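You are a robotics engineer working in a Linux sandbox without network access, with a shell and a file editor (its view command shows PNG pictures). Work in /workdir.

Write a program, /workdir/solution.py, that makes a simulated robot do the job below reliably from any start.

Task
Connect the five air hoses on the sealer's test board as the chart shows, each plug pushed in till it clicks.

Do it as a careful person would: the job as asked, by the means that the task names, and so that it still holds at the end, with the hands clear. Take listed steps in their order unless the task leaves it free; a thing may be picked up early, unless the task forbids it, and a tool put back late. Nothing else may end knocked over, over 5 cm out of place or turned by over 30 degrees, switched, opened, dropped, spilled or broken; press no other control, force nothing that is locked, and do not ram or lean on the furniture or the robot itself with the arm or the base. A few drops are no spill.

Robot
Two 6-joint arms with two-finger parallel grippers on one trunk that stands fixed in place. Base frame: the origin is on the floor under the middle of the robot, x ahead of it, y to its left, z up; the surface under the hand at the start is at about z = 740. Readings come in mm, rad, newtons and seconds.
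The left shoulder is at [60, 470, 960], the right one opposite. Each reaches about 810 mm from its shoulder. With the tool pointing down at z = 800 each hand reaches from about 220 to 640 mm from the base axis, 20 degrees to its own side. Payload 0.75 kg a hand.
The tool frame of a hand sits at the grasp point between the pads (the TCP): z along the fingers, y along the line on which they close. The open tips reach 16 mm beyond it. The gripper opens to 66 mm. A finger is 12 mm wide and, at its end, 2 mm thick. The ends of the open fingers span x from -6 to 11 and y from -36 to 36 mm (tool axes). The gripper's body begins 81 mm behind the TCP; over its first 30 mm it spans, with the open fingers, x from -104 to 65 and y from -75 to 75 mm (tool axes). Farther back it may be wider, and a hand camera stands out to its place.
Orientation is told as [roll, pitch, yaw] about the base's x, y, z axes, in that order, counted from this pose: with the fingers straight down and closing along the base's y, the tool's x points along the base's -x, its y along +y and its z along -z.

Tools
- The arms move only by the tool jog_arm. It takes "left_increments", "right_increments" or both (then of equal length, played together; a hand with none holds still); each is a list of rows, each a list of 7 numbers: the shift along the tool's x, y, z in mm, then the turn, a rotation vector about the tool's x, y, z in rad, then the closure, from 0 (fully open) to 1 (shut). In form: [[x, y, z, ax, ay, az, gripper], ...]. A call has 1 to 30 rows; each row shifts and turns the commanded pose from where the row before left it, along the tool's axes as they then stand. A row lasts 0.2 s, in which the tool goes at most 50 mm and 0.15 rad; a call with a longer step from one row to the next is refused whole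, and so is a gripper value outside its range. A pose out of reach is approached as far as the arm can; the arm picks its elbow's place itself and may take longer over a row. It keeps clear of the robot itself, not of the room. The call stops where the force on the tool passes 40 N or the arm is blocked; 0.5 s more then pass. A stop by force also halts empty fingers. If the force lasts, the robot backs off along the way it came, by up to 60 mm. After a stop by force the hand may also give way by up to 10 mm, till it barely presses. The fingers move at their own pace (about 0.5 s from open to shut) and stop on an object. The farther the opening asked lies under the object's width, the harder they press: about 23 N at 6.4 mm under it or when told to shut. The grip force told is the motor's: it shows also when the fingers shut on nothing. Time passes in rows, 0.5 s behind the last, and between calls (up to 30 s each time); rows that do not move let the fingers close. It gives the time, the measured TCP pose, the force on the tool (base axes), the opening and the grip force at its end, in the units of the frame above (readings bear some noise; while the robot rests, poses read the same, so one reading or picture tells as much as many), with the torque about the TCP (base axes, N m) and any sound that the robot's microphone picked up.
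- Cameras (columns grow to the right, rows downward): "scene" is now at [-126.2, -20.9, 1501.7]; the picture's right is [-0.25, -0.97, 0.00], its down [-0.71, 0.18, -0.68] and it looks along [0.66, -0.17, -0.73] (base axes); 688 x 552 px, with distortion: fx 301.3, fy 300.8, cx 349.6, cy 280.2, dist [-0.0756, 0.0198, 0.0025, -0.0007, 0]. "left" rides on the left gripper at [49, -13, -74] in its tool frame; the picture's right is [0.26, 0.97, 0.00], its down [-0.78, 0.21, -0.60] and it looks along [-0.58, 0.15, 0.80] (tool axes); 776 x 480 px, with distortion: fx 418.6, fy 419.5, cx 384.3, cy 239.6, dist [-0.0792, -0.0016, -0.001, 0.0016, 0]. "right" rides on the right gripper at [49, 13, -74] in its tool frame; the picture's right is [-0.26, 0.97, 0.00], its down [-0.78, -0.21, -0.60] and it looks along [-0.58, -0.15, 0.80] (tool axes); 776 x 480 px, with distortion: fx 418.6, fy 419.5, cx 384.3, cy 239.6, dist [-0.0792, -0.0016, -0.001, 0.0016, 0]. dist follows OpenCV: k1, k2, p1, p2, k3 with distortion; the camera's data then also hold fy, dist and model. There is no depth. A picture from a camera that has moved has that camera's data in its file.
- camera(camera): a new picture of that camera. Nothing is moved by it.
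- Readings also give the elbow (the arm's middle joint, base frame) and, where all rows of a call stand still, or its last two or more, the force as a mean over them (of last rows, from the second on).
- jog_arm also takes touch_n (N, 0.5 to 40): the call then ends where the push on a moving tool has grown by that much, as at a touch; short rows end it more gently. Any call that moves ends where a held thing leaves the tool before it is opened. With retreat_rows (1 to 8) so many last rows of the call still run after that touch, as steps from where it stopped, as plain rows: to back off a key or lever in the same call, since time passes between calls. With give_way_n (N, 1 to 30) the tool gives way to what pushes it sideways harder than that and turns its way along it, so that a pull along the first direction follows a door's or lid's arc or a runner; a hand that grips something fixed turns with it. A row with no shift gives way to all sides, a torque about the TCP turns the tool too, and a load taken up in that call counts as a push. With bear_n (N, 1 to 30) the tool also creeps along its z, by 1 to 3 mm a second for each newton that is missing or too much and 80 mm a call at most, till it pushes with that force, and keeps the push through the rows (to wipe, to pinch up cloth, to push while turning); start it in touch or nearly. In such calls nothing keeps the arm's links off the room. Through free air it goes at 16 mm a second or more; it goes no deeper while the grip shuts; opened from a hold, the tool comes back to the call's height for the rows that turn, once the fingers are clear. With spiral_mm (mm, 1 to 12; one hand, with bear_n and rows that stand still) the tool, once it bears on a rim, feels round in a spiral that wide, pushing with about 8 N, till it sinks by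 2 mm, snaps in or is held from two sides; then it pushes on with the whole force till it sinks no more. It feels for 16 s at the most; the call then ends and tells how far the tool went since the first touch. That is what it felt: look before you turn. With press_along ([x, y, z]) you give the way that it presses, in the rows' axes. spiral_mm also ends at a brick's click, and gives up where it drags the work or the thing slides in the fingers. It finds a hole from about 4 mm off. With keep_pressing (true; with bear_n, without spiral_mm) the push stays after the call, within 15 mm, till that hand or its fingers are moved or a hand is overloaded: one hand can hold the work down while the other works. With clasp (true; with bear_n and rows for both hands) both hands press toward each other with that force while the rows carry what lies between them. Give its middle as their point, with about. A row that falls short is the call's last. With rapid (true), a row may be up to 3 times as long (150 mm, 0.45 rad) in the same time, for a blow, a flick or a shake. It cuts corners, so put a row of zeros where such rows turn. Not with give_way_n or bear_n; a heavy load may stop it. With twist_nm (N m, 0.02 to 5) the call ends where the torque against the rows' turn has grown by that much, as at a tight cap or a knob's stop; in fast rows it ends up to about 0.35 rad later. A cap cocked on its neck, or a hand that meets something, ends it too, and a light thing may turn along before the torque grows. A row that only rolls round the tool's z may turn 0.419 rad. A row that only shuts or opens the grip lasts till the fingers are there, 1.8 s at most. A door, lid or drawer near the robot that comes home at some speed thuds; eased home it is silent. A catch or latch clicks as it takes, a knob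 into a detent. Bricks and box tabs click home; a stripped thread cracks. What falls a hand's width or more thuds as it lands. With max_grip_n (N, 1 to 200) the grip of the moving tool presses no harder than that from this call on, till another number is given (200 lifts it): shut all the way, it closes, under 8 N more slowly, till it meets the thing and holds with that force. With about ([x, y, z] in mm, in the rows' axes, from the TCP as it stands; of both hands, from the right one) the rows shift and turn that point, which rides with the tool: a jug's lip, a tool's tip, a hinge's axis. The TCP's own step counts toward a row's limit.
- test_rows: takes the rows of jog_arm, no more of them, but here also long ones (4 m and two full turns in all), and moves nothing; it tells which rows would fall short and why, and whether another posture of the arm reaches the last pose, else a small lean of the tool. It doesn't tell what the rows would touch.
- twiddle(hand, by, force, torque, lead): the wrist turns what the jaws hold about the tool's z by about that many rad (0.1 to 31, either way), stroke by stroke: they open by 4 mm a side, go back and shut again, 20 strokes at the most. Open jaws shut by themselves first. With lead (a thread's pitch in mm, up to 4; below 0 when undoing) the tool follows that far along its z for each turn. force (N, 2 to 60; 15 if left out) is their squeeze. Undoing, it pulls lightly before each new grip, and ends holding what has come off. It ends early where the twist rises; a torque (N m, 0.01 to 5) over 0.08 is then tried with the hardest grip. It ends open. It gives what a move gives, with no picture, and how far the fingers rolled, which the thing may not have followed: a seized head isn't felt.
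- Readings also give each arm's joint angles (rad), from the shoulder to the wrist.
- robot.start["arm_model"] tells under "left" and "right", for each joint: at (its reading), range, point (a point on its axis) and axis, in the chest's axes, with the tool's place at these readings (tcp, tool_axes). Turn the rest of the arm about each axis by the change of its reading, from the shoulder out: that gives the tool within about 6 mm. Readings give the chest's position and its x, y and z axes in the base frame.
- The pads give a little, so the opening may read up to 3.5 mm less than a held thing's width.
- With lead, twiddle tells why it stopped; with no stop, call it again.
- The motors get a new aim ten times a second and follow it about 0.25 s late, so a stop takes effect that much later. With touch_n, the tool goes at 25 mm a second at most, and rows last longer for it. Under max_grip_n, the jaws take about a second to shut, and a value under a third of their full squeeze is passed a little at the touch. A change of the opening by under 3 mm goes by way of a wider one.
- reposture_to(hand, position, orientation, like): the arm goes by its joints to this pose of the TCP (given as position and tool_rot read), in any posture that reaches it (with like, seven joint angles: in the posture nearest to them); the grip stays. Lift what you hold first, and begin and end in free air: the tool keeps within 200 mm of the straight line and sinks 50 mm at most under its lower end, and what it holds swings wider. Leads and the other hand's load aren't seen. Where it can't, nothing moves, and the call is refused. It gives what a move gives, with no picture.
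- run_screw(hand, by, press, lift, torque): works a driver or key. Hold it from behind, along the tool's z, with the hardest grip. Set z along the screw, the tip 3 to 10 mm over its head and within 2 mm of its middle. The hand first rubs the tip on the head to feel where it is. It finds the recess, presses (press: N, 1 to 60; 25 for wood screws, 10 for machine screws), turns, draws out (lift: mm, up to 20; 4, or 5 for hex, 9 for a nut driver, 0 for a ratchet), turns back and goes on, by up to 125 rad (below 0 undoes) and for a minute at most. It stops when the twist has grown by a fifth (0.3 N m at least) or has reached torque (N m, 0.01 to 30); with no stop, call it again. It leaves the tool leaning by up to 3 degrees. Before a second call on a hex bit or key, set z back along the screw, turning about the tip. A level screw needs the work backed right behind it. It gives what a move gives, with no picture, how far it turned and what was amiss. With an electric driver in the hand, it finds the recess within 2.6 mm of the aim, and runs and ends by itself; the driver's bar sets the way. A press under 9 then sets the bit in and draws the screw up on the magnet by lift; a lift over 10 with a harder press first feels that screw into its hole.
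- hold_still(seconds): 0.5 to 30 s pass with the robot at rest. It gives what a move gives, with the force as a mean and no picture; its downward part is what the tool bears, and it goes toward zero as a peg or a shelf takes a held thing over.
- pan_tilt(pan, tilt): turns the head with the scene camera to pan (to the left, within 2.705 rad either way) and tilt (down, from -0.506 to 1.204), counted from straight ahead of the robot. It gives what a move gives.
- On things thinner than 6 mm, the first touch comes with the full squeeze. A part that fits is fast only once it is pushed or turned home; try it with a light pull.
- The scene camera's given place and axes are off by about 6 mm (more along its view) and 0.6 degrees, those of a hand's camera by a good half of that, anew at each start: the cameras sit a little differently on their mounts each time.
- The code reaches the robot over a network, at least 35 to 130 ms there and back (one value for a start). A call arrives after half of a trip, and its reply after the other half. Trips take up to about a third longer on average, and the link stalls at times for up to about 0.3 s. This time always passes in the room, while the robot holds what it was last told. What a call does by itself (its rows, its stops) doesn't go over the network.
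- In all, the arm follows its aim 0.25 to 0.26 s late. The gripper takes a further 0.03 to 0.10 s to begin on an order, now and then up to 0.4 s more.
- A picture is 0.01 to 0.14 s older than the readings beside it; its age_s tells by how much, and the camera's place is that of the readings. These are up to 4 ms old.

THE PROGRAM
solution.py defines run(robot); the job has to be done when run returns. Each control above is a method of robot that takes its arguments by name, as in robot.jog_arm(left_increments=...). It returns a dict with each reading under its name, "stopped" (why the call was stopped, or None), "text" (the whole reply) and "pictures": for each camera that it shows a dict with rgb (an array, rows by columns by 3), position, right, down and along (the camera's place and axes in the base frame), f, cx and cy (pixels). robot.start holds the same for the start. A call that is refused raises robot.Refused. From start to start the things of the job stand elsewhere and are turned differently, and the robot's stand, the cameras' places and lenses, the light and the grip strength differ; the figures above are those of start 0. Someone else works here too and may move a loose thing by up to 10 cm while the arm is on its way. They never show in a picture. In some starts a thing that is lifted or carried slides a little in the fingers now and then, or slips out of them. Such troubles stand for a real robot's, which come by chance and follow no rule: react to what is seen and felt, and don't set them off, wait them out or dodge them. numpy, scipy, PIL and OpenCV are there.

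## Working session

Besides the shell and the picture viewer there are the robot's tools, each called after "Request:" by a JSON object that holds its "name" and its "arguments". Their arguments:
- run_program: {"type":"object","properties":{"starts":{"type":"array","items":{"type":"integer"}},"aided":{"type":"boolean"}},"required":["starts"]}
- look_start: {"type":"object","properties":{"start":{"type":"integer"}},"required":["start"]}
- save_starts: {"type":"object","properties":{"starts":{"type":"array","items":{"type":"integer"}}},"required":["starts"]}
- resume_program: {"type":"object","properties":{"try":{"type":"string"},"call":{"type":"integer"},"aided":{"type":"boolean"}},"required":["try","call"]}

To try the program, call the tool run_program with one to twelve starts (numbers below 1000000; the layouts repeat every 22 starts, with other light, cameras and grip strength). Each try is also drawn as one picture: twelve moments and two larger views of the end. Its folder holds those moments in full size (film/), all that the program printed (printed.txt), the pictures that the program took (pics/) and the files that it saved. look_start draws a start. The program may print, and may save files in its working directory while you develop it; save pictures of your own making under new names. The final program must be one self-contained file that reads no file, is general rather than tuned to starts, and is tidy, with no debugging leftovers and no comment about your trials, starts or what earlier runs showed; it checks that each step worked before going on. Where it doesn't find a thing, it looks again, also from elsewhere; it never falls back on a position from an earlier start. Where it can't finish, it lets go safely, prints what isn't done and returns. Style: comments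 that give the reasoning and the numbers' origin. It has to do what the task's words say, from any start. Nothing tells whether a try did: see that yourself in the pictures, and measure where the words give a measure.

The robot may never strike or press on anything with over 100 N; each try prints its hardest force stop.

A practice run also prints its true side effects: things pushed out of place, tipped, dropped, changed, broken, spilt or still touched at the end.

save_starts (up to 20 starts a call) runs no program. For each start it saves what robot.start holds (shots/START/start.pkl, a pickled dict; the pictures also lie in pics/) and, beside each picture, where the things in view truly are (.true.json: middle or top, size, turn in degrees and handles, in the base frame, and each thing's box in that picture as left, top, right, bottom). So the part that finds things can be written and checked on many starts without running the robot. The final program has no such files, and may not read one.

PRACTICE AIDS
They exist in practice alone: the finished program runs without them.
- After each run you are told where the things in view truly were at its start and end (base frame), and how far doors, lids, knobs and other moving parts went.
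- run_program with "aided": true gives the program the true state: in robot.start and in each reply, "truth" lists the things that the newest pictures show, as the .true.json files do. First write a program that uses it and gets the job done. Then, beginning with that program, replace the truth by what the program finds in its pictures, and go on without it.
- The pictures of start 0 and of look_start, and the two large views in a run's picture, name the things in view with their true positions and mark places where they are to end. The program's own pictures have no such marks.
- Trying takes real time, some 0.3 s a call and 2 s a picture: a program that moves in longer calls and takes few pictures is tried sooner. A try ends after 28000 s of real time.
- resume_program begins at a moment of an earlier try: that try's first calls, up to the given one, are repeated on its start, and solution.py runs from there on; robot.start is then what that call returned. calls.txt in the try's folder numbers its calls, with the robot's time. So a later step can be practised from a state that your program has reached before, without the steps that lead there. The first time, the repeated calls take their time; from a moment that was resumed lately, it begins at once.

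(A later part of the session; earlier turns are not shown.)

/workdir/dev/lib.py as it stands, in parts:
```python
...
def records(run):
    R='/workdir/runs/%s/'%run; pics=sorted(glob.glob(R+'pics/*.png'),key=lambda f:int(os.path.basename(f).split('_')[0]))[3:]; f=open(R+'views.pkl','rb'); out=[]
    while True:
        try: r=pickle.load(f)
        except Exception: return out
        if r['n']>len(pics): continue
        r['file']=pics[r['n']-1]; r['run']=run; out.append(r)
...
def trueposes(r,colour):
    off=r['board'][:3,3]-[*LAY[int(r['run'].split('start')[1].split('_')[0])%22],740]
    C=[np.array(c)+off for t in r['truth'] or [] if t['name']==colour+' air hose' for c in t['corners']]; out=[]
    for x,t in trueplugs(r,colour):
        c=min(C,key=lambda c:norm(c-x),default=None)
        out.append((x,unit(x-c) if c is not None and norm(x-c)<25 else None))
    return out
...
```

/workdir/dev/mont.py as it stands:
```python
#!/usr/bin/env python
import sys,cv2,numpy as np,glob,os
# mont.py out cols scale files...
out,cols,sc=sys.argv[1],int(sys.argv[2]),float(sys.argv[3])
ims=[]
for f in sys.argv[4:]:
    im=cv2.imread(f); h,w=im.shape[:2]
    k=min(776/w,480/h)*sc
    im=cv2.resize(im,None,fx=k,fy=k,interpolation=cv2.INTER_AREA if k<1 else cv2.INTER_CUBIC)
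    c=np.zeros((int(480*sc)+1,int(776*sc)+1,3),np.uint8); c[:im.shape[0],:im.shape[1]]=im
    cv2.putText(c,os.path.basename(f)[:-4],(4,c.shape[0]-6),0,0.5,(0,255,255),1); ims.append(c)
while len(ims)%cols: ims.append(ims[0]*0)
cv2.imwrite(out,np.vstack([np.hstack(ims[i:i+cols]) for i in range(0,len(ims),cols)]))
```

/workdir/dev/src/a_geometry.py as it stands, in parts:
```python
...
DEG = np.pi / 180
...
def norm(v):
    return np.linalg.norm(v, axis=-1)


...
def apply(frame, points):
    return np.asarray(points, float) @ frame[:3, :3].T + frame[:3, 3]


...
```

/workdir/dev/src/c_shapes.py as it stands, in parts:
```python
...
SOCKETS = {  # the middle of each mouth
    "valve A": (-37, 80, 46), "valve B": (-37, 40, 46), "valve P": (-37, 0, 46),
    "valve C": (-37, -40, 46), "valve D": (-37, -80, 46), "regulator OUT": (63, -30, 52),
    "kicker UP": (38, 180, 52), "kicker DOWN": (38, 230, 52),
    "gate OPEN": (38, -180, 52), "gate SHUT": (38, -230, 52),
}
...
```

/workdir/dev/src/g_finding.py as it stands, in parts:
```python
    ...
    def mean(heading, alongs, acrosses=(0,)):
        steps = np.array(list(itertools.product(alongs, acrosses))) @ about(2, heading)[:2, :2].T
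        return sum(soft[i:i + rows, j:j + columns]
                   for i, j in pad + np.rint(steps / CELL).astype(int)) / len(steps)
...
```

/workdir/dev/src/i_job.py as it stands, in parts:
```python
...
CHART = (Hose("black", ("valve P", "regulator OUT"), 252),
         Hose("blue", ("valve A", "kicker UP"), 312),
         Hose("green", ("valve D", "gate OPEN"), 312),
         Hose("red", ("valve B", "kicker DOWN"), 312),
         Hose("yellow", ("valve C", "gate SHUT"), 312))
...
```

View /workdir/tmp/a.png

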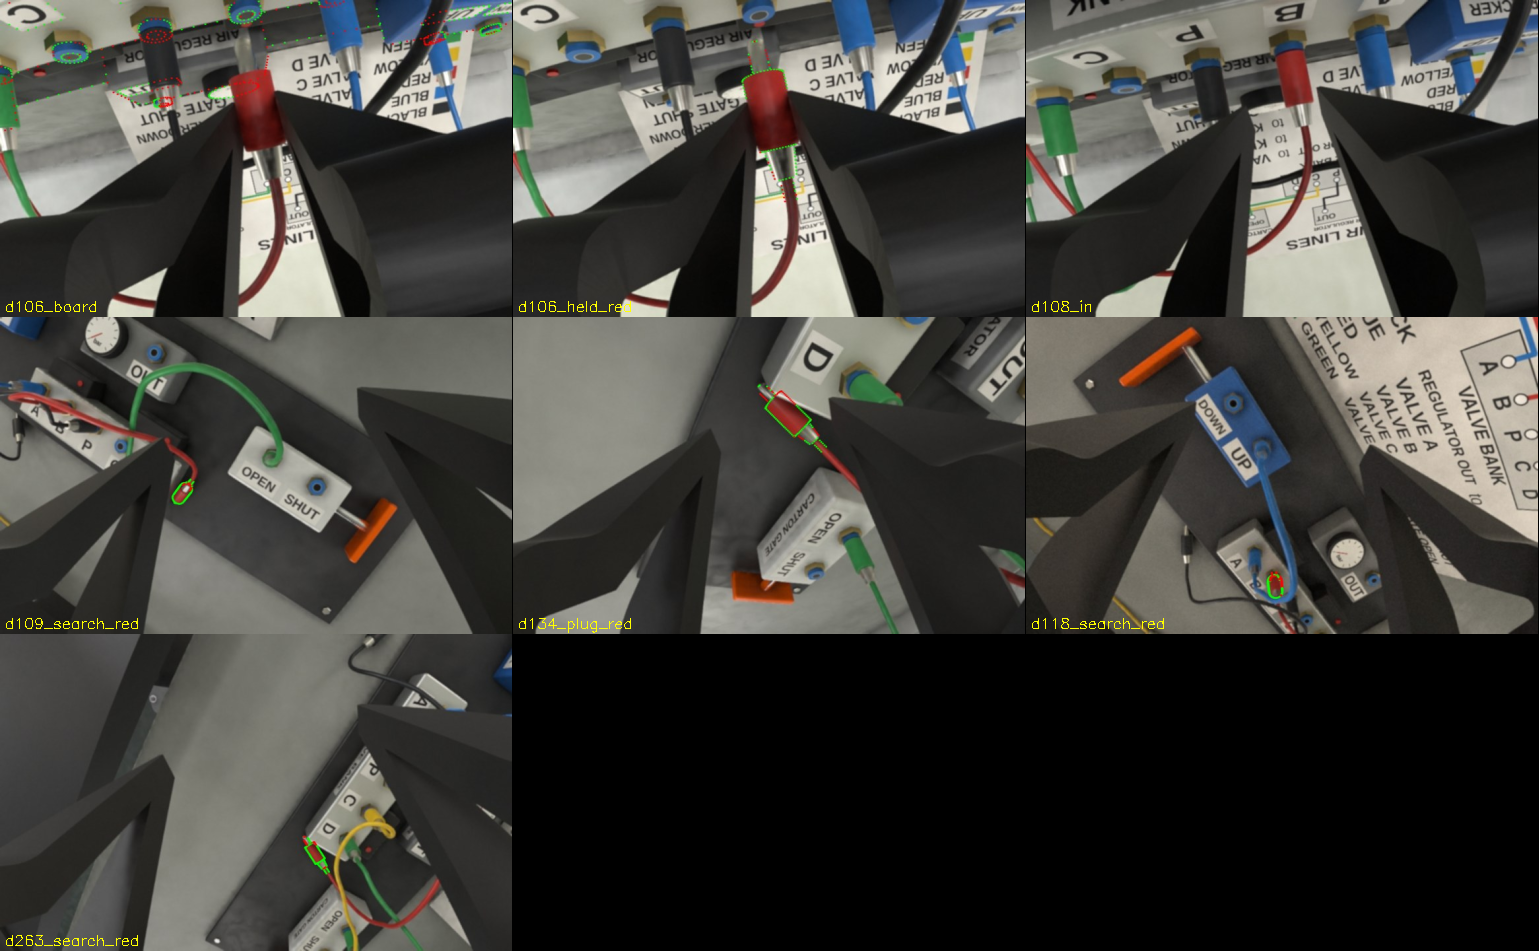

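```bash
cd /workdir && f() { sed -n "$2" runs/013_start$1/log.txt | sed 's/[][(),]//g;s/  */ /g' | cut -c1-100 | grep -v firm | tr '\n' '|'; echo; echo; }; f 3 112,145p; f 10 82,128p; f 15 80,122p; cd dev; python - <<'EOF'
from lib import *
for s in (1,3,5,8,10,15):
    R=records('013_start%d'%s); out=[]
    for h in CHART:
        for r in R:
            if r['seated'] and h.sockets[0] in r['seated'] and r['name']=='search '+h.colour:
                m=apply(r['board'],SOCKETS[h.sockets[0]]); P=[(x,a) for x,a in trueposes(r,h.colour) if norm(x-m)>20 and a is not None]
                if P: x,a=P[0]; out.append('%s d%d dir%d hd%d dip%d (%d,%d)'%(h.colour[:3],norm((x-m)[:2]),np.arctan2(*(x-m)[1::-1])/DEG%360,np.arctan2(a[1],a[0])/DEG%360,-a[2]/DEG,*(x-r['board'][:3,3])[:2])); break
    print(s,'; '.join(out))
EOF
cd ../runs; ../dev/mont.py /workdir/tmp/a.png 2 1 $(ls 013_start3/d04[01]*board* | head -1) $(ls 013_start3/d04[12]*held* | tail -1) $(ls 013_start10/d03[12]*board* | tail -1)  $(ls 013_start15/d029*board* | head -1)
```

```text
 down 3.3 0.2 12.4 3.6 0. 11.5 -3.5 3.8 2.0| shut 12.8 26.5 -3.8 4.1 1.2| d038 held 0.65 True w 12.8 5. -0.2 11.4 55.07| carry regulator OUT -70.0 3.38| travel left 21 35. 47. 75. 73. 30. -90. lag -1. 2. -5. 8. -5. -1.| d039 board 0.44 136 0. 0. 0. -0.1 -0.1 -0.2| d039 held 0.61 True w 12.8 4.9 -0.2 11.8 57.48| d040 board 0.44 137 -0.1 -0. 0. 0.2 0.3 0.1| d040 held 0.67 True w 12.8 5. -0.2 11.9 58.4| over -0.1 1.1 4.9| over -0.1 1.1 2.7| over -1.5 -0.6 0.9| over 0.9 0.1 2.5| push -1. 1.2 -1.5 0.34 12.8 | push -0.4 1.1 -4. 1.18 12.8 | push -0.8 1. -6.8 1.92 12.8 | push -0.2 0.3 -7.9 3.22 12.8 | push -0.3 0.3 -8.3 4.75 12.8 | push -0.2 0.3 -8.8 6.26 12.8 | push 0.1 0.4 -9.7 7.61 12.8 | push -0.1 0.1 -10.1 9.14 12.8 | push -0.1 -0. -10.2 10.76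 12.8 | push 0.1 -0.3 -10.5 12.31 12.8 | push -0.2 -0.1 -10.8 13.85 12.8 | push -0.2 -0.2 -10.8 15.5 12.8 | push -0.2 -0.2 -10.8 17.15 12.8 | push -0.2 -0.2 -10.8 18.8 12.8 | push -0.2 -0.3 -10.9 20.45 12.8 | pull 1.41| d041 board 0.43 156 -0.1 -0. 0. 0. -0.3 0.4| d041 held 0.56 True w 12.8 4. -0.2 11.7 62.37| MISS depth 7.8|

 shut 12.9 20.0 -1.1 -1.3 4.0| d031 held 0.7 True w 12.9 9.1 0.2 12.4 53.06| carry regulator OUT 70.0 1.96| travel right 18 29. 39. 87. 79. 32. -104. lag -0. 3. -8. 5. -8. 2.| d032 board 0.68 262 0.1 0. 0. 0. 0.1 -0.1| d032 held 0.71 True w 12.9 9.4 0.3 11.6 52.9| d033 board 0.66 260 -0.1 0.1 0. 0.1 -0.1 -0. | d033 held 0.73 True w 12.9 9.4 0.4 11.5 52.55| over 0. -1. 5.9| over 1.2 -0.3 5. | over 0.2 0.8 3.5| push -1.3 0.1 -0. 0.43 12.9 | push 0.1 1.2 -0.3 2.1 12.9 | push 0.3 1.1 -0.4 3.81 12.9 | push 0.3 1.1 -0.5 5.5 12.9 | d034 board 0.63 263 -0. 0. 0. -0.1 -0.3 0.2| d034 held 0.76 True w 12.9 9.4 0.4 11.6 52.25| MISS depth -0.11| d035 board 0.65 263 -0. -0. 0. 0.1 0.1 -0. | d035 held 0.68 True w 12.9 9.3 0.3 11.8 52.58| over -1.1 0.8 4.2| over 0.2 0.9 5. | push 1.3 -0.2 0.8 0.2 12.9 | push 1.2 0.4 -0.3 1.56 12.9 | push 1.3 0.6 -0.4 3.29 12.9 | push 1.4 0.4 -0.5 4.98 12.9 | push 1.6 0.7 -0.6 6.73 12.9 | d036 board 0.63 259 0. 0. -0. -0.1 -0. 0.4| d036 held 0.75 True w 12.9 9.4 0.4 11.6 52.15| MISS depth -0.14| d037 board 0.64 264 -0. 0.1 0. -0.1 -0. -0. | d037 held 0.68 True w 12.9 9.3 0.3 11.6 50.72| over -2.1 -0.6 1.5| over 0.7 -0. 3.7| push 0.3 -0.4 -0. 0.37 12.9 | push -0.3 -0.2 -2.7 1.12 12.9 | push -0.3 -0. -5. 1.98 12.9 | push 0.2 0.4 -6.2 3.27 12.9 | push 0.1 0.5 -7.1 4.68 12.9 | push 0.1 0.5 -7.6 6.23 12.9 | push 0.1 0.3 -8. 7.81 12.9 | push 0.1 0.4 -12. 8.05 12.9 snap| pull 0.49|

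 d029 board 0.71 84 0.1 -0. -0. -0. 0.1 0.2| d029 held 0.71 True w 12.7 2.6 -0. 8.9 53.56| d030 board 0.67 71 0.1 -0. 0. 0.4 0.1 0.1| d030 held 0.75 True w 12.7 2.7 -0.1 8.6 54.16| over 2.4 -0.1 9.6| over -0. 2.3 1.7| over -1.5 1.9 0.9| over 1.6 0.3 5.3| push -0.4 1.6 1. 0.21 12.7 | push -0.1 1.8 -0. 1.53 12.7 | push 0.1 1.5 -0.2 3.14 12.7 | push 0.3 1.2 -0.2 4.81 12.7 | push 0.8 0.9 -0.4 6.43 12.7 | d031 board 0.57 65 0.1 0. 0.1 -0.1 -0.2 0.2| d031 held 0.78 True w 12.7 2.5 -0.1 9.2 54.77| MISS depth -0.05| d032 board 0.66 72 0. 0. 0.1 0. 0.2 0.4| d032 held 0.75 True w 12.7 2.7 -0.1 8.6 54.21| over 0.2 1.3 4.8| over 0.2 -0.6 5.8| push 0.7 0.9 3.6 0.92 12.7 | push -0.1 1.4 -0.3 1.26 12.7 | push 0.5 0.8 -0.5 2.9 12.7 | push 0.8 0.5 -0.6 4.54 12.7 | push 0.9 0.2 -0.7 6.18 12.7 | d033 board 0.58 66 0. 0. 0.1 -0.1 -0.1 0.1| d033 held 0.79 True w 12.7 2.5 -0.1 9.1 54.42| MISS depth 0.2| d034 board 0.62 70 0.1 0.1 0. -0.2 -0. 0.3| d034 held 0.78 True w 12.7 2.6 -0.1 8.9 53.79| over -0.3 3.4 -0.1| over -0.3 1.9 1.3| over 0.1 0.9 1. | push 0.4 0.1 -1.3 0.9 12.7 | push 0.7 0.1 -2.8 2.06 12.7 | push 0.6 0.1 -3.2 3.62 12.7 | push 0.5 -0. -5.4 4.56 12.7 | push 0.6 -0.1 -6.5 5.85 12.7 | push 0.7 0.2 -7.2 7.29 12.7 | push 0.9 0.1 -7.6 8.84 12.7 |

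1 bla d174 dir131 hd174 dip8 (-152,131); blu d276 dir111 hd121 dip0 (-137,338); gre d269 dir232 hd221 dip0 (-200,-295); red d279 dir251 hd242 dip0 (-127,-224); yel d270 dir115 hd125 dip8 (-155,204)
3 bla d207 dir109 hd130 dip19 (-106,195); blu d275 dir118 hd125 dip0 (-167,323); gre d273 dir239 hd228 dip0 (-176,-316); red d156 dir264 hd167 dip27 (-53,-116); yel d280 dir124 hd123 dip7 (-196,191)
5 bla d196 dir242 hd210 dip21 (-128,-174); blu d278 dir92 hd90 dip22 (-47,358); gre d280 dir246 hd249 dip13 (-148,-338); red d274 dir252 hd247 dip0 (-118,-222); yel d267 dir120 hd135 dip8 (-171,191)
8 bla d170 dir80 hd106 dip0 (-10,168); blu d272 dir112 hd125 dip0 (-140,332); gre d277 dir250 hd242 dip0 (-132,-341); red d278 dir238 hd232 dip0 (-183,-197); yel d275 dir117 hd129 dip8 (-162,205)
10 bla d205 dir248 hd218 dip22 (-113,-191); blu d288 dir116 hd116 dip13 (-166,338); gre d273 dir246 hd234 dip0 (-144,-332); red d276 dir241 hd228 dip0 (-168,-204); yel d278 dir107 hd112 dip8 (-123,225)
15 bla d199 dir119 hd152 dip22 (-134,174); blu d272 dir121 hd129 dip0 (-180,312); gre d276 dir248 hd238 dip0 (-139,-337); red d260 dir240 hd226 dip0 (-164,-188); yel d275 dir130 hd138 dip0 (-216,169)
```

View /workdir/tmp/a.png

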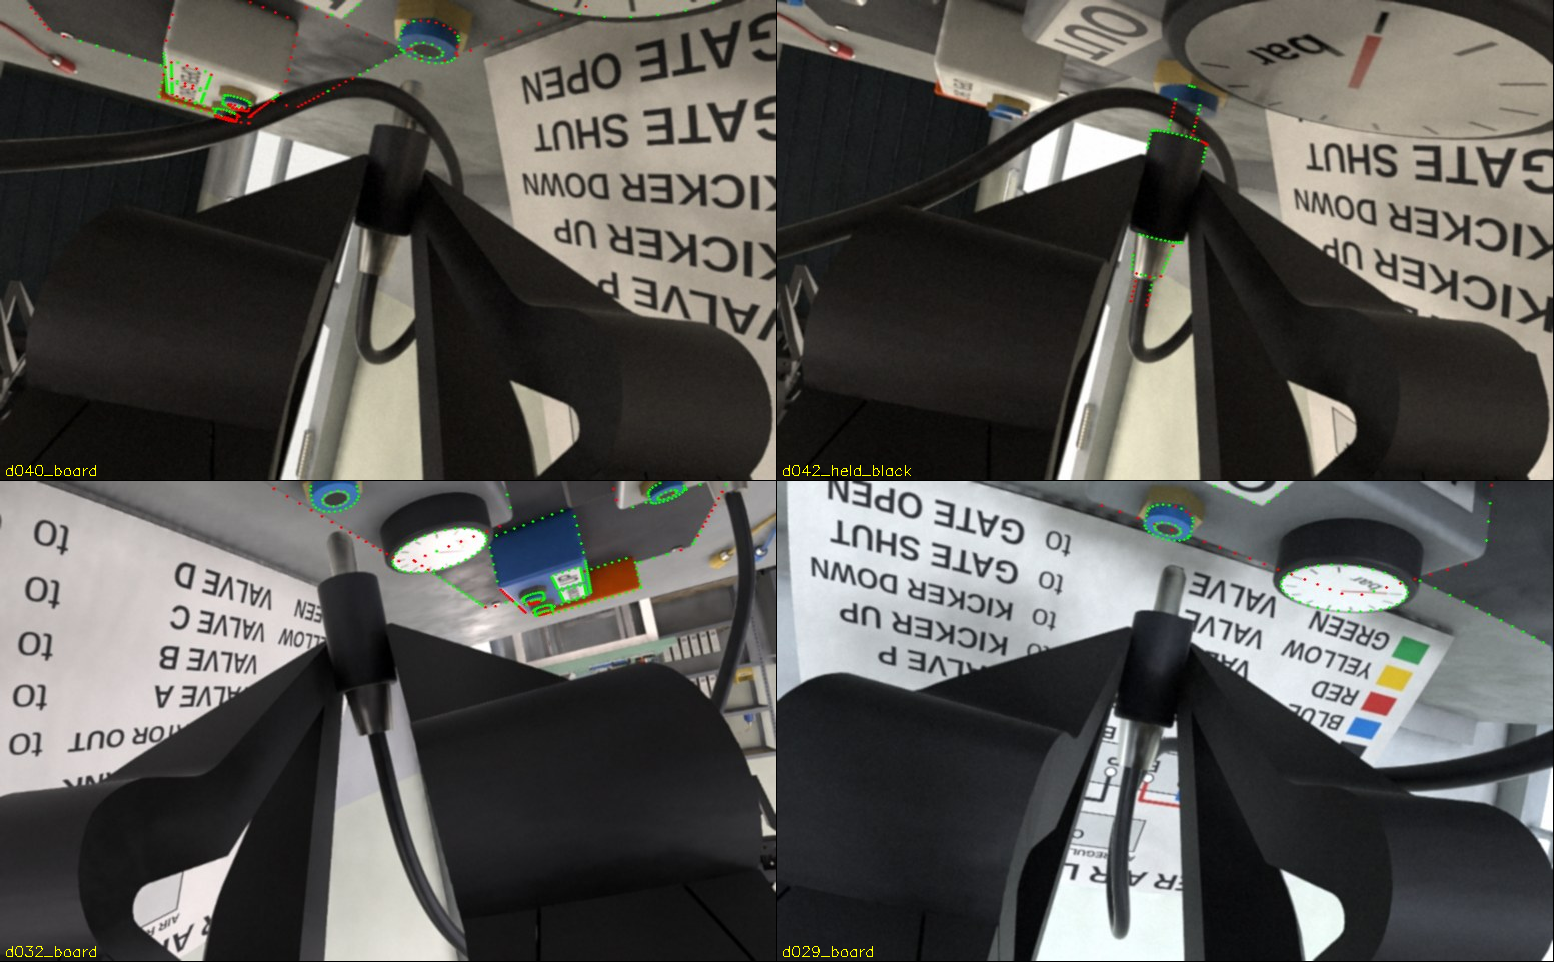

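```bash
cd /workdir && cat > dev/bias.py <<'EOF'
import sys,re,numpy as np,glob
np.set_printoptions(precision=1,suppress=True,linewidth=170)
num=lambda l:[float(x) for x in re.findall(r'-?\d+\.\d*',l)]
R={}; M=[]; OV=[]
for f in sys.argv[1:]:
    for l in open(f+'/log.txt'):
        if l.startswith('=='): c=l.split()[1]; s=l.split()[3]
        if l.startswith(' pick'): arm=l.split()[1]
        if l.startswith(' carry'): h=np.radians(num(l)[0]); k=0; Rm=np.array([[np.cos(h),np.sin(h)],[-np.sin(h),np.cos(h)]]); mid=None; off=np.zeros(2)
        if l.startswith('   try'): off=np.array(num(l)[:2])
        if l.startswith('    over'): OV.append(num(l))
        if l.startswith('    push'):
            p=np.array(num(l)); e=Rm@p[:2]+(off if '013' not in f else [(0,0,-2.5,2.5)[min(k,3)],0]); e[1]*=1 if arm=='right' else -1
            if -6>p[2] and mid is None: mid=e
            if 'snap' in l: R.setdefault((c,s),[]).append([*mid,p[2],p[3]])
        if 'MISS' in l:
            k+=1; mid=None
            if num(l)[0]<3: M.append((s,e))
for k,v in R.items(): v=np.array(v); print(k,len(v),v.mean(0),v.std(0),v[:,0])
v=np.concatenate(list(R.values())); print('all',len(v),v.mean(0),v.std(0)); print('miss',*['%s%s'%m for m in M]); print('over',np.array(OV).std(0))
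EOF
python dev/bias.py runs/013*
```

```text
('black', 'P') 6 [ -0.8   0.2 -12.2   7.9] [0.4 0.2 0.7 1.4] [-1.5 -0.5 -1.1 -0.5 -0.2 -0.9]
('blue', 'A') 6 [ -0.4   0.4 -11.9   8.3] [0.4 0.3 0.4 1.4] [ 0.2 -0.8  0.  -0.9 -0.6 -0.4]
('blue', 'UP') 6 [  0.   -0.1 -12.2   8.1] [0.5 0.3 0.3 0.5] [ 0.9 -0.5  0.1  0.  -0.4 -0.1]
('green', 'D') 6 [ -0.1   0.1 -11.5   7.9] [0.7 0.2 0.4 1.3] [ 0.9 -0.5 -1.1  0.6  0.1 -0.3]
('green', 'OPEN') 6 [ -0.2   0.  -12.1   8.1] [0.7 0.3 0.6 1.2] [ 0.5  0.  -1.5  0.2 -0.7  0.5]
('red', 'B') 6 [ -0.7   0.3 -11.9   8.1] [0.6 0.2 0.3 2. ] [-1.5 -0.3  0.3 -0.6 -1.2 -1.2]
('red', 'DOWN') 6 [  0.1  -0.1 -11.8   7.3] [1.  0.3 0.6 1.7] [ 0.1 -0.9 -0.5  2.3  0.  -0.2]
('yellow', 'C') 6 [ -0.8   0.3 -12.1   8.3] [0.5 0.3 0.4 1.1] [-0.7 -1.7 -1.1 -0.8 -0.6  0. ]
('yellow', 'SHUT') 6 [ -0.3   0.  -12.    7.3] [0.6 0.1 0.5 1.4] [-0.7 -0.5 -1.3 -0.1  0.4  0.6]
('black', 'OUT') 2 [ -2.    0.1 -12.2   9.3] [0.1 0.1 0.2 1.3] [-2.1 -1.9]
all 56 [ -0.4   0.1 -12.    8. ] [0.8 0.3 0.5 1.4]
miss OUT[1.1 0.1] OUT[ 1.2 -1.3] B[0.6 0.4] DOWN[ 1.  -0.3] OUT[ 0.9 -0.7] OUT[ 0.9 -0. ] UP[0.9 1.6] SHUT[0.9 0.3] P[1.  0.6] DOWN[1.2 1.4] DOWN[1.  1.1] DOWN[-1.3  0.6] P[ 1.4 -0.4] OUT[0.7 0.3] OUT[-0.   0.2] OUT[-1.4  0.3] OUT[ 3.3 -0.1]
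over [0.8 1.  1.9]
```

```bash
cd /workdir/dev && wc -l src/*.py devlog.py && cat build.sh && cat devlog.py && cat src/a_geometry.py src/b_edges.py
```

```text
   83 src/a_geometry.py
  301 src/b_edges.py
  123 src/c_shapes.py
   68 src/d_kinematics.py
  205 src/e_arm.py
  151 src/f_bench.py
  218 src/g_finding.py
  195 src/h_planning.py
  391 src/i_job.py
   34 devlog.py
 1769 total
#!/bin/sh
cd /workdir; cat dev/src/*.py dev/devlog.py $1 > solution.py; python -m pyflakes solution.py 2>/dev/null || python -m py_compile solution.py
import pickle,time
np.set_printoptions(precision=1,suppress=True,linewidth=190)
_log=open('log.txt','w',buffering=1)
def LOG(*a): print(*[round(float(x),2) if isinstance(x,(float,np.floating)) else str(x).replace('array','').replace('np.float64','') for x in a],file=_log)
def SAY(*a): LOG(*a); print(a[0],a[1].split()[-1],end='; ')
def draw(view,*fits):
    im=np.clip(view.rgb[...,::-1],0,255).astype(np.uint8).copy()
    for f in fits:
        if f is None: continue
        e,p,n,j,s=f._layout(f.step,0)
        if not len(e): continue
        off,tr,sh=f._measure(e,p,n,2)
        for q,o,t,v in zip(p,off,tr,sh):
            if v: cv2.circle(im,tuple(np.rint(q*8).astype(int)),6,(0,255,0) if t>0 and abs(o)<1 else (0,0,255),-1,cv2.LINE_AA,3)
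    return im
_n=[0]; _job=[]; _rec=open('views.pkl','wb')
def _picture(self,camera):
    r=self.robot.camera(camera=camera); v=View(r['pictures'][camera]); _n[0]+=1; v.n=_n[0]; v.truth=r.get('truth'); return v
Link.picture=_picture
_prep=Job.prepare
def _prepare(self): _job.append(self); _prep(self)
Job.prepare=_prepare
def HOOK(x): pass
def SHOW(name,view,*fits):
    b=_job[0].bench; a=_job[0].arm
    pickle.dump(dict(n=view.n,name=name,frame=view.frame,mask=cv2.imencode('.png',view.open)[1],truth=view.truth,board=b and b.board,seated=b and set(b.seated),
        tool=a and a.tool,hold=a and a.hold,joints=a and a.joints,side=a and a.side,arms=[(x.errors,x.told_mount) for x in _job[0].arms],fits=[(view.frame@f.frame,f.share) for f in fits if f]),_rec); _rec.flush()
    cv2.imwrite('d%03d_%s.jpg'%(view.n,name.replace(' ','_')),draw(view,*fits),[1,88]); return 'd%03d'%view.n
def NOTE(r):
    x=[l for l in r['text'].split('\n') if not l.startswith(('left_','right_','chest','head','time','stops so far','heard: snap')) and 'joints allow' not in l]
    if x: LOG('   note',r['time_s'],x)
_fin=Job.finish; _t0=time.time()
def _finish(self): _fin(self); print('sim %d real %d cpu %d pics %d'%(self.link.readings['time_s'],time.time()-_t0,time.process_time(),_n[0]))
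Job.finish=_finish
import itertools
from collections import namedtuple

import cv2
import numpy as np
from scipy.spatial.transform import Rotation

# ---------------------------------------------------------------------------
# Geometry.  Lengths are in mm, angles in rad; a pose is a 4 x 4 matrix.
# ---------------------------------------------------------------------------

EX, EY, EZ = np.eye(3)
DEG = np.pi / 180


def unit(v):
    v = np.asarray(v, float)
    return v / np.maximum(np.linalg.norm(v, axis=-1, keepdims=True), 1e-9)


def norm(v):
    return np.linalg.norm(v, axis=-1)


def rot(vector):
    return cv2.Rodrigues(np.asarray(vector, float))[0]


def rotvec(matrix):
    twice_sine = (matrix - matrix.T)[[2, 0, 1], [1, 2, 0]]
    return unit(twice_sine) * np.arctan2(norm(twice_sine), np.trace(matrix) - 1)


def wrap(angle):
    return (angle + np.pi) % (2 * np.pi) - np.pi


def pose(axes=None, place=(0, 0, 0)):
    out = np.eye(4)
    if axes is not None:
        out[:3, :3] = axes
    out[:3, 3] = place
    return out


def inverse(frame):
    return pose(frame[:3, :3].T, -frame[:3, :3].T @ frame[:3, 3])


def apply(frame, points):
    return np.asarray(points, float) @ frame[:3, :3].T + frame[:3, 3]


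def shifted(frame, by):
    return pose(frame[:3, :3], frame[:3, 3] + by)


def nudge(step):
    """The pose made of a rotation vector and a shift (six numbers)."""
    return pose(rot(step[:3]), step[3:])


def step_between(a, b):
    """The six numbers with which a @ nudge(step) gives b."""
    between = inverse(a) @ b
    return np.r_[rotvec(between[:3, :3]), between[:3, 3]]


def blend(a, b, share):
    return a @ nudge(share * step_between(a, b))


def axes_from(z, x_near):
    """Right-handed axes with this z, and x as near to x_near as may be."""
    z = unit(z)
    y = unit(np.cross(z, x_near))
    return np.column_stack([np.cross(y, z), y, z])


def spread(turn, shift):
    """Covariance of a nudge from its standard deviations."""
    return np.diag(np.r_[np.broadcast_to(turn, 3), np.broadcast_to(shift, 3)] ** 2.0)


# ---------------------------------------------------------------------------
# Fitting a known shape to the edges in a picture.  Glare whites out whole
# faces, so shapes are found by their many edges and not by patches of colour.
# ---------------------------------------------------------------------------

# How the colour (red, green, blue) inside an edge differs from that outside.
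BRIGHTER = np.array([1, 1, 1]) / 3
DARKER = -BRIGHTER
BLUER = np.array([-0.8, -0.2, 1.0])
REDDER = np.array([1.0, -0.5, -0.5])
GREENER = np.array([-0.7, 1.0, -0.3])
YELLOWER = np.array([0.6, 0.4, -1.0])
ANY_CHANGE = np.zeros(3)

# One point on an edge: `round` is the radius of a rounded edge or of a
# cylinder about `at`, `slack` how far the true edge may lie from the model's.
EDGE = np.dtype([("at", float, 3), ("along", float, 3), ("out", float, 3),
                 ("tint", float, 3), ("round", float), ("slack", float)])


def edge_points(at, along, out, tint, rounding=0.0, slack=0.1):
    points = np.zeros(len(at), EDGE)
    for key, value in zip(EDGE.names, (at, along, out, tint, rounding, slack)):
        points[key] = value
    return points


def line_edge(a, b, out, tint, spacing, rounding=0.0, slack=0.1):
    a, b = np.asarray(a, float), np.asarray(b, float)
    count = max(2, int(norm(b - a) / spacing))
    shares = (np.arange(count) + 0.7) / (count + 0.4)
    return edge_points(a + shares[:, None] * (b - a), unit(b - a), out, tint, rounding, slack)


def rectangle_edge(middle, half_u, half_v, tint, spacing, slack=0.1):
    middle = np.asarray(middle, float)
    return np.concatenate([
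        line_edge(middle + u - v, middle + u + v, unit(u), tint, spacing, slack=slack)
        for u, v in ((half_u, half_v), (-half_u, half_v), (half_v, half_u), (-half_v, half_u))])


def circle_edge(middle, radius, tint, count, slack=0.1):
    """A circle about the z axis."""
    angles = (np.arange(count) + 0.5) * 2 * np.pi / count
    out = np.column_stack([np.cos(angles), np.sin(angles), 0 * angles])
    return edge_points(middle + radius * out, np.cross(EZ, out), out, tint, slack=slack)


def cylinder_sides(foot, top, radius, eye, tint, spacing, slack=0.1):
    across = unit(np.cross(np.subtract(top, foot), eye - foot))
    return np.concatenate([line_edge(foot, top, sign * across, tint, spacing, radius, slack)
                           for sign in (1, -1)])


def cylinder_outline(foot, height, radius, eye, tint, count):
    """The outline of an upright cylinder as the eye sees it."""
    foot = np.asarray(foot, float)
    top = foot + height * EZ
    parts = [cylinder_sides(foot, top, radius, eye, tint, 2 * np.pi * radius / count)]
    for middle, cap in ((foot, -EZ), (top, EZ)):
        rim = circle_edge(middle, radius, tint, count)
        to_eye = eye - rim["at"]
        rim = rim[(to_eye @ cap > 0) != (np.sum(to_eye * rim["out"], 1) > 0)]
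        rim["out"] += cap
        parts.append(rim)
    return np.concatenate(parts)


def box_outline(low, high, eye, tint, spacing, rounding, slack):
    """The edges of a box that part a face turned to the eye from one turned away."""
    ends = np.array([np.add(low, rounding), np.subtract(high, rounding)])
    parts = [np.zeros(0, EDGE)]
    for k, first, second in itertools.product(range(3), (0, 1), (0, 1)):
        i, j = (k + 1) % 3, (k + 2) % 3
        a, b, out = ends[0].copy(), ends[1].copy(), np.zeros(3)
        a[i] = b[i] = ends[first, i]
        a[j] = b[j] = ends[second, j]
        out[i], out[j] = 2 * first - 1, 2 * second - 1
        if ((eye - a)[i] * out[i] > 0) != ((eye - a)[j] * out[j] > 0):
            parts.append(line_edge(a, b, out, tint, spacing, rounding, slack))
    return np.concatenate(parts)


def hidden_by_box(points, eye, low, high):
    """Which points the box hides from the eye (slab test)."""
    way = eye - points
    way = np.where(np.abs(way) < 1e-9, 1e-9, way)
    a, b = (low - points) / way, (high - points) / way
    enter, leave = np.minimum(a, b).max(1), np.maximum(a, b).min(1)
    return (leave > np.maximum(enter, 0)) & (enter < 1)


class View:
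    """A picture with its lens; `frame` is the camera's pose in the base frame."""

    def __init__(self, picture):
        self.rgb = cv2.GaussianBlur(np.asarray(picture["rgb"], np.float32), (0, 0), 0.7)
        self.height, self.width = self.rgb.shape[:2]
        self.focal = np.array([picture["f"], picture.get("fy", picture["f"])], float)
        self.centre = np.array([picture["cx"], picture["cy"]], float)
        self.dist = np.array(picture.get("dist", np.zeros(5)), float)
        self.frame = pose(axes_from(picture["along"], picture["right"]), picture["position"])
        self.open = np.ones((self.height, self.width), np.uint8)   # 0 where a finger is

    def pixels(self, points):
        """Pixels of points given in the camera's frame (OpenCV's lens model)."""
        x, y = np.moveaxis(points[..., :2] / np.maximum(points[..., 2:], 1.0), -1, 0)
        k1, k2, p1, p2, k3 = self.dist
        r2 = np.minimum(x * x + y * y, 3.0)   # the polynomial folds back far outside
        gain = 1 + r2 * (k1 + r2 * (k2 + r2 * k3))
        near = r2 < 3.0
        u = x * gain + near * (2 * p1 * x * y + p2 * (r2 + 2 * x * x))
        v = y * gain + near * (p1 * (r2 + 2 * y * y) + 2 * p2 * x * y)
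        return np.stack([u, v], -1) * self.focal + self.centre

    def project(self, points):
        return self.pixels(apply(inverse(self.frame), points))

    def rays(self, pixels):
        lens = np.array([[self.focal[0], 0, self.centre[0]],
                         [0, self.focal[1], self.centre[1]], [0, 0, 1]])
        flat = cv2.undistortPoints(np.array(pixels, float).reshape(-1, 1, 2), lens, self.dist)
        return unit(np.c_[flat[:, 0], np.ones(len(flat))]) @ self.frame[:3, :3].T

    def on_level(self, pixels, z):
        rays, eye = self.rays(pixels), self.frame[:3, 3]
        return eye + rays * ((z - eye[2]) / rays[:, 2:])

    def shows(self, pixels):
        """Which pixels lie in the picture and not behind a finger."""
        u, v = np.moveaxis(np.rint(np.clip(pixels, -1e5, 1e5)).astype(int), -1, 0)
        inside = (u >= 2) & (u < self.width - 2) & (v >= 2) & (v < self.height - 2)
        return inside & (self.open[np.where(inside, v, 0), np.where(inside, u, 0)] > 0)

    def colours(self, pixels):
        grid = np.clip(pixels, -1e4, 1e4).astype(np.float32)
        rows = grid.reshape(len(grid), -1, 2)
        found = cv2.remap(self.rgb, rows, None, cv2.INTER_LINEAR, borderMode=cv2.BORDER_REPLICATE)
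        return found.reshape(grid.shape[:-1] + (3,))


class Fit:
    """Fits a shape's pose in the camera's frame, from a guess and its covariance.

    `shape(eye)` gives the edges seen from a place in the shape's frame.  The
    covariance is that of a nudge of the frame `pivot`, which carries the shape.
    After run(): `frame`, its covariance `cov`, `support` (edge points found
    where they should be) and `share` (their part of all that could be seen).
    """

    def __init__(self, view, shape, guess, cov, pivot=None):
        self.view, self.shape, self.prior = view, shape, cov
        self.pivot = guess if pivot is None else pivot
        self.offset = inverse(self.pivot) @ guess
        self.frame, self.cov, self.step = guess, cov, np.zeros(6)
        self.support = self.share = 0.0
        self.score = -np.inf

    def _frame(self, step):
        return self.pivot @ nudge(step) @ self.offset

    def _layout(self, step, margin):
        """The edges near the picture, their pixels, outward normals and Jacobian."""
        frame, view = self._frame(step), self.view
        eye = inverse(frame)[:3, 3]
        edges = self.shape(eye)
        side = unit(np.cross(edges["along"], edges["at"] - eye))
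        side *= np.where(np.sum(side * edges["out"], 1) < 0, -1, 1)[:, None]
        at = edges["at"] + side * edges["round"][:, None]
        seen = apply(frame, at)
        pixels = view.pixels(seen)
        size = np.array([view.width, view.height])
        keep = (seen[:, 2] > 30) & np.all(np.abs(pixels - size / 2) < size / 2 + margin, 1)
        edges, at, side, pixels = edges[keep], at[keep], side[keep], pixels[keep]
        along = unit(view.pixels(apply(frame, at + 0.05 * edges["along"])) - pixels)
        normals = along[:, ::-1] * [1, -1]
        outward = view.pixels(apply(frame, at + 0.05 * side)) - pixels
        normals *= np.where(np.sum(normals * outward, 1) < 0, -1, 1)[:, None]
        jacobian = np.stack([view.pixels(apply(self._frame(step + change), at)) - pixels
                             for change in 1e-4 * np.eye(6)], -1) / 1e-4
        slack = np.hypot(0.4, edges["slack"] * view.focal[0] / seen[keep, 2])
        return edges, pixels, normals, jacobian, slack

    def _candidates(self, count):
        """Coarse-to-fine beam search over the poses that the covariance allows."""
        edges, pixels, normals, jacobian, _ = self._layout(np.zeros(6), 40)
        if len(edges) < 8:
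            return []
        # Axes of the search: a step of 1 along one moves the edges by 1 px (rms).
        root = np.linalg.cholesky(self.prior)
        motion = jacobian.reshape(-1, 6) @ root
        variance, directions = np.linalg.eigh(motion.T @ motion / len(edges))
        sigma = np.sqrt(np.maximum(variance, 1e-9))
        basis = root @ directions / sigma
        stride = 2.0
        while np.prod(2 * np.rint(2.8 * sigma / stride) + 1) > 9000:
            stride *= 1.2
        beam = np.array(list(itertools.product(
            *[stride * np.arange(-n, n + 1) for n in np.rint(2.8 * sigma / stride)])))
        while True:
            some = thinned(pixels, normals, max(4.0, stride))
            moves = (jacobian[some] @ basis).astype(np.float32)
            score = self._blurred_score(edges[some], pixels[some], normals[some],
                                        moves, beam, stride)
            score -= 0.25 * np.sum((beam / sigma) ** 2, 1)
            if stride <= 2.0:
                return best_apart(beam, score, 5.0, count) @ basis.T
            beam = best_apart(beam, score, 1.2 * stride, 14)
            stride = max(2.0, stride / 1.8)
            around = [s for s in itertools.product(*[(-1, 0, 1) if 3 * s > stride else (0,)
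                                                     for s in sigma])
                      if np.count_nonzero(s) <= 3]
            beam = (beam[:, None] + stride * np.array(around)).reshape(-1, 6)

    def _blurred_score(self, edges, pixels, normals, moves, beam, stride):
        view, blur = self.view, 0.6 * stride
        weight = cv2.GaussianBlur(view.open.astype(np.float32), (0, 0), blur)[..., None]
        soft = cv2.GaussianBlur(view.rgb * view.open[..., None], (0, 0), blur) / (weight + 1e-4)
        score = np.zeros(len(beam))
        for tint in np.unique(edges["tint"], axis=0):
            own = np.all(edges["tint"] == tint, 1)
            plane = soft @ (tint if tint.any() else BRIGHTER).astype(np.float32)
            # Slope times 2.5 * blur is the height of the step in grey levels.
            slopes = [np.pad(cv2.Sobel(plane, cv2.CV_32F, dx, 1 - dx) * view.open, 1).ravel()
                      * (2.5 * blur / 8) for dx in (1, 0)]
            at = pixels[own].astype(np.float32)[..., None] + moves[own] @ beam.T.astype(np.float32)
            index = (np.clip(at[:, 1] + 1.5, 0, view.height + 1).astype(np.int32) * (view.width + 2)
                     + np.clip(at[:, 0] + 1.5, 0, view.width + 1).astype(np.int32))
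            way = normals[own].astype(np.float32)
            drop = -(slopes[0][index] * way[:, :1] + slopes[1][index] * way[:, 1:])
            strength = drop / (np.abs(drop) + 20)
            score += (np.maximum(strength, 0.4 * strength) if tint.any()
                      else 0.6 * np.abs(strength)).sum(0)
        return score

    def _measure(self, edges, pixels, normals, reach):
        """For each edge point: the offset to the picture's edge, and trust in it."""
        offsets = np.arange(-reach - 2, reach + 3)
        ends = pixels[:, None] + normals[:, None] * offsets[:, None]
        along = normals[:, None, ::-1] * [1, -1]
        profile = sum(self.view.colours(ends + k * along) for k in (-1.2, 0, 1.2)) / 3
        change = profile[:, :-2] - profile[:, 2:]
        drop = np.where(edges["tint"].any(1)[:, None],
                        np.einsum("nsc,nc->ns", change, edges["tint"]), norm(change) / 1.7)
        before, here, after = drop[:, :-2], drop[:, 1:-1], drop[:, 2:]
        offsets, shown = offsets[2:-2], self.view.shows(ends[:, 2:-2])
        trust = (here >= before) * (here > after) * (here > 3) * shown * here / (np.abs(here) + 6)
        best = np.argmax(trust * np.exp(-0.5 * (offsets / reach) ** 2), 1)
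        pick = np.arange(len(best)), best
        bend = np.maximum(2 * here[pick] - before[pick] - after[pick], 1e-6)
        between = np.clip(0.5 * (after[pick] - before[pick]) / bend, -0.5, 0.5)
        return offsets[best] + between, trust[pick], shown[:, reach]

    def _refine(self, step):
        """Robust Gauss-Newton from this step; keeps the result if it is the best so far."""
        stiffness = np.linalg.inv(self.prior)
        for reach in (5, 3, 2):
            edges, pixels, normals, jacobian, slack = self._layout(step, 0)
            if len(edges) < 8:
                return
            offset, trust, shown = self._measure(edges, pixels, normals, reach)
            rows = np.einsum("nu,nuk->nk", normals, jacobian)
            change = np.zeros(6)
            for width in (reach, 0.6 * reach, 0.4 * reach, 0.3 * reach):
                miss = offset - rows @ change
                weight = trust / slack ** 2 / (1 + (miss / (width + slack)) ** 2) ** 2
                # Neighbouring points share their errors: each counts a quarter.
                normal = 0.25 * (rows.T * weight) @ rows + stiffness
                change = np.linalg.solve(normal, 0.25 * (rows.T * weight) @ offset
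                                         - stiffness @ step)
            step = step + change
        agree = trust * np.exp(-0.5 * ((offset - rows @ change) / (1.5 * slack)) ** 2)
        score = agree.sum() - 0.15 * shown.sum() - 0.5 * step @ stiffness @ step
        if score > self.score:
            self.score, self.step, self.frame = score, step, self._frame(step)
            self.cov = np.linalg.inv(normal)
            self.support, self.share = agree.sum(), agree.sum() / max(shown.sum(), 1)
            self.edges, self.agree = edges[shown], agree[shown]

    def run(self, tries=3):
        for step in self._candidates(tries):
            self._refine(step)
        return self


def thinned(pixels, normals, cell):
    """Indices of about one edge point per cell and direction, 450 at the most."""
    quadrant = np.rint(np.arctan2(normals[:, 1], normals[:, 0]) * 2 / np.pi) % 4
    index = np.unique(np.c_[np.floor(pixels / cell), quadrant], axis=0, return_index=True)[1]
    return index[np.linspace(0, len(index) - 1, min(len(index), 450)).astype(int)]


def best_apart(points, score, distance, count):
    """The best-scoring points that lie at least this far from each other."""
    kept, score = [], score.astype(float)
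    while len(kept) < count and np.isfinite(score.max()):
        kept.append(points[np.argmax(score)])
        score[norm(points - kept[-1]) < distance] = -np.inf
    return np.array(kept)
```

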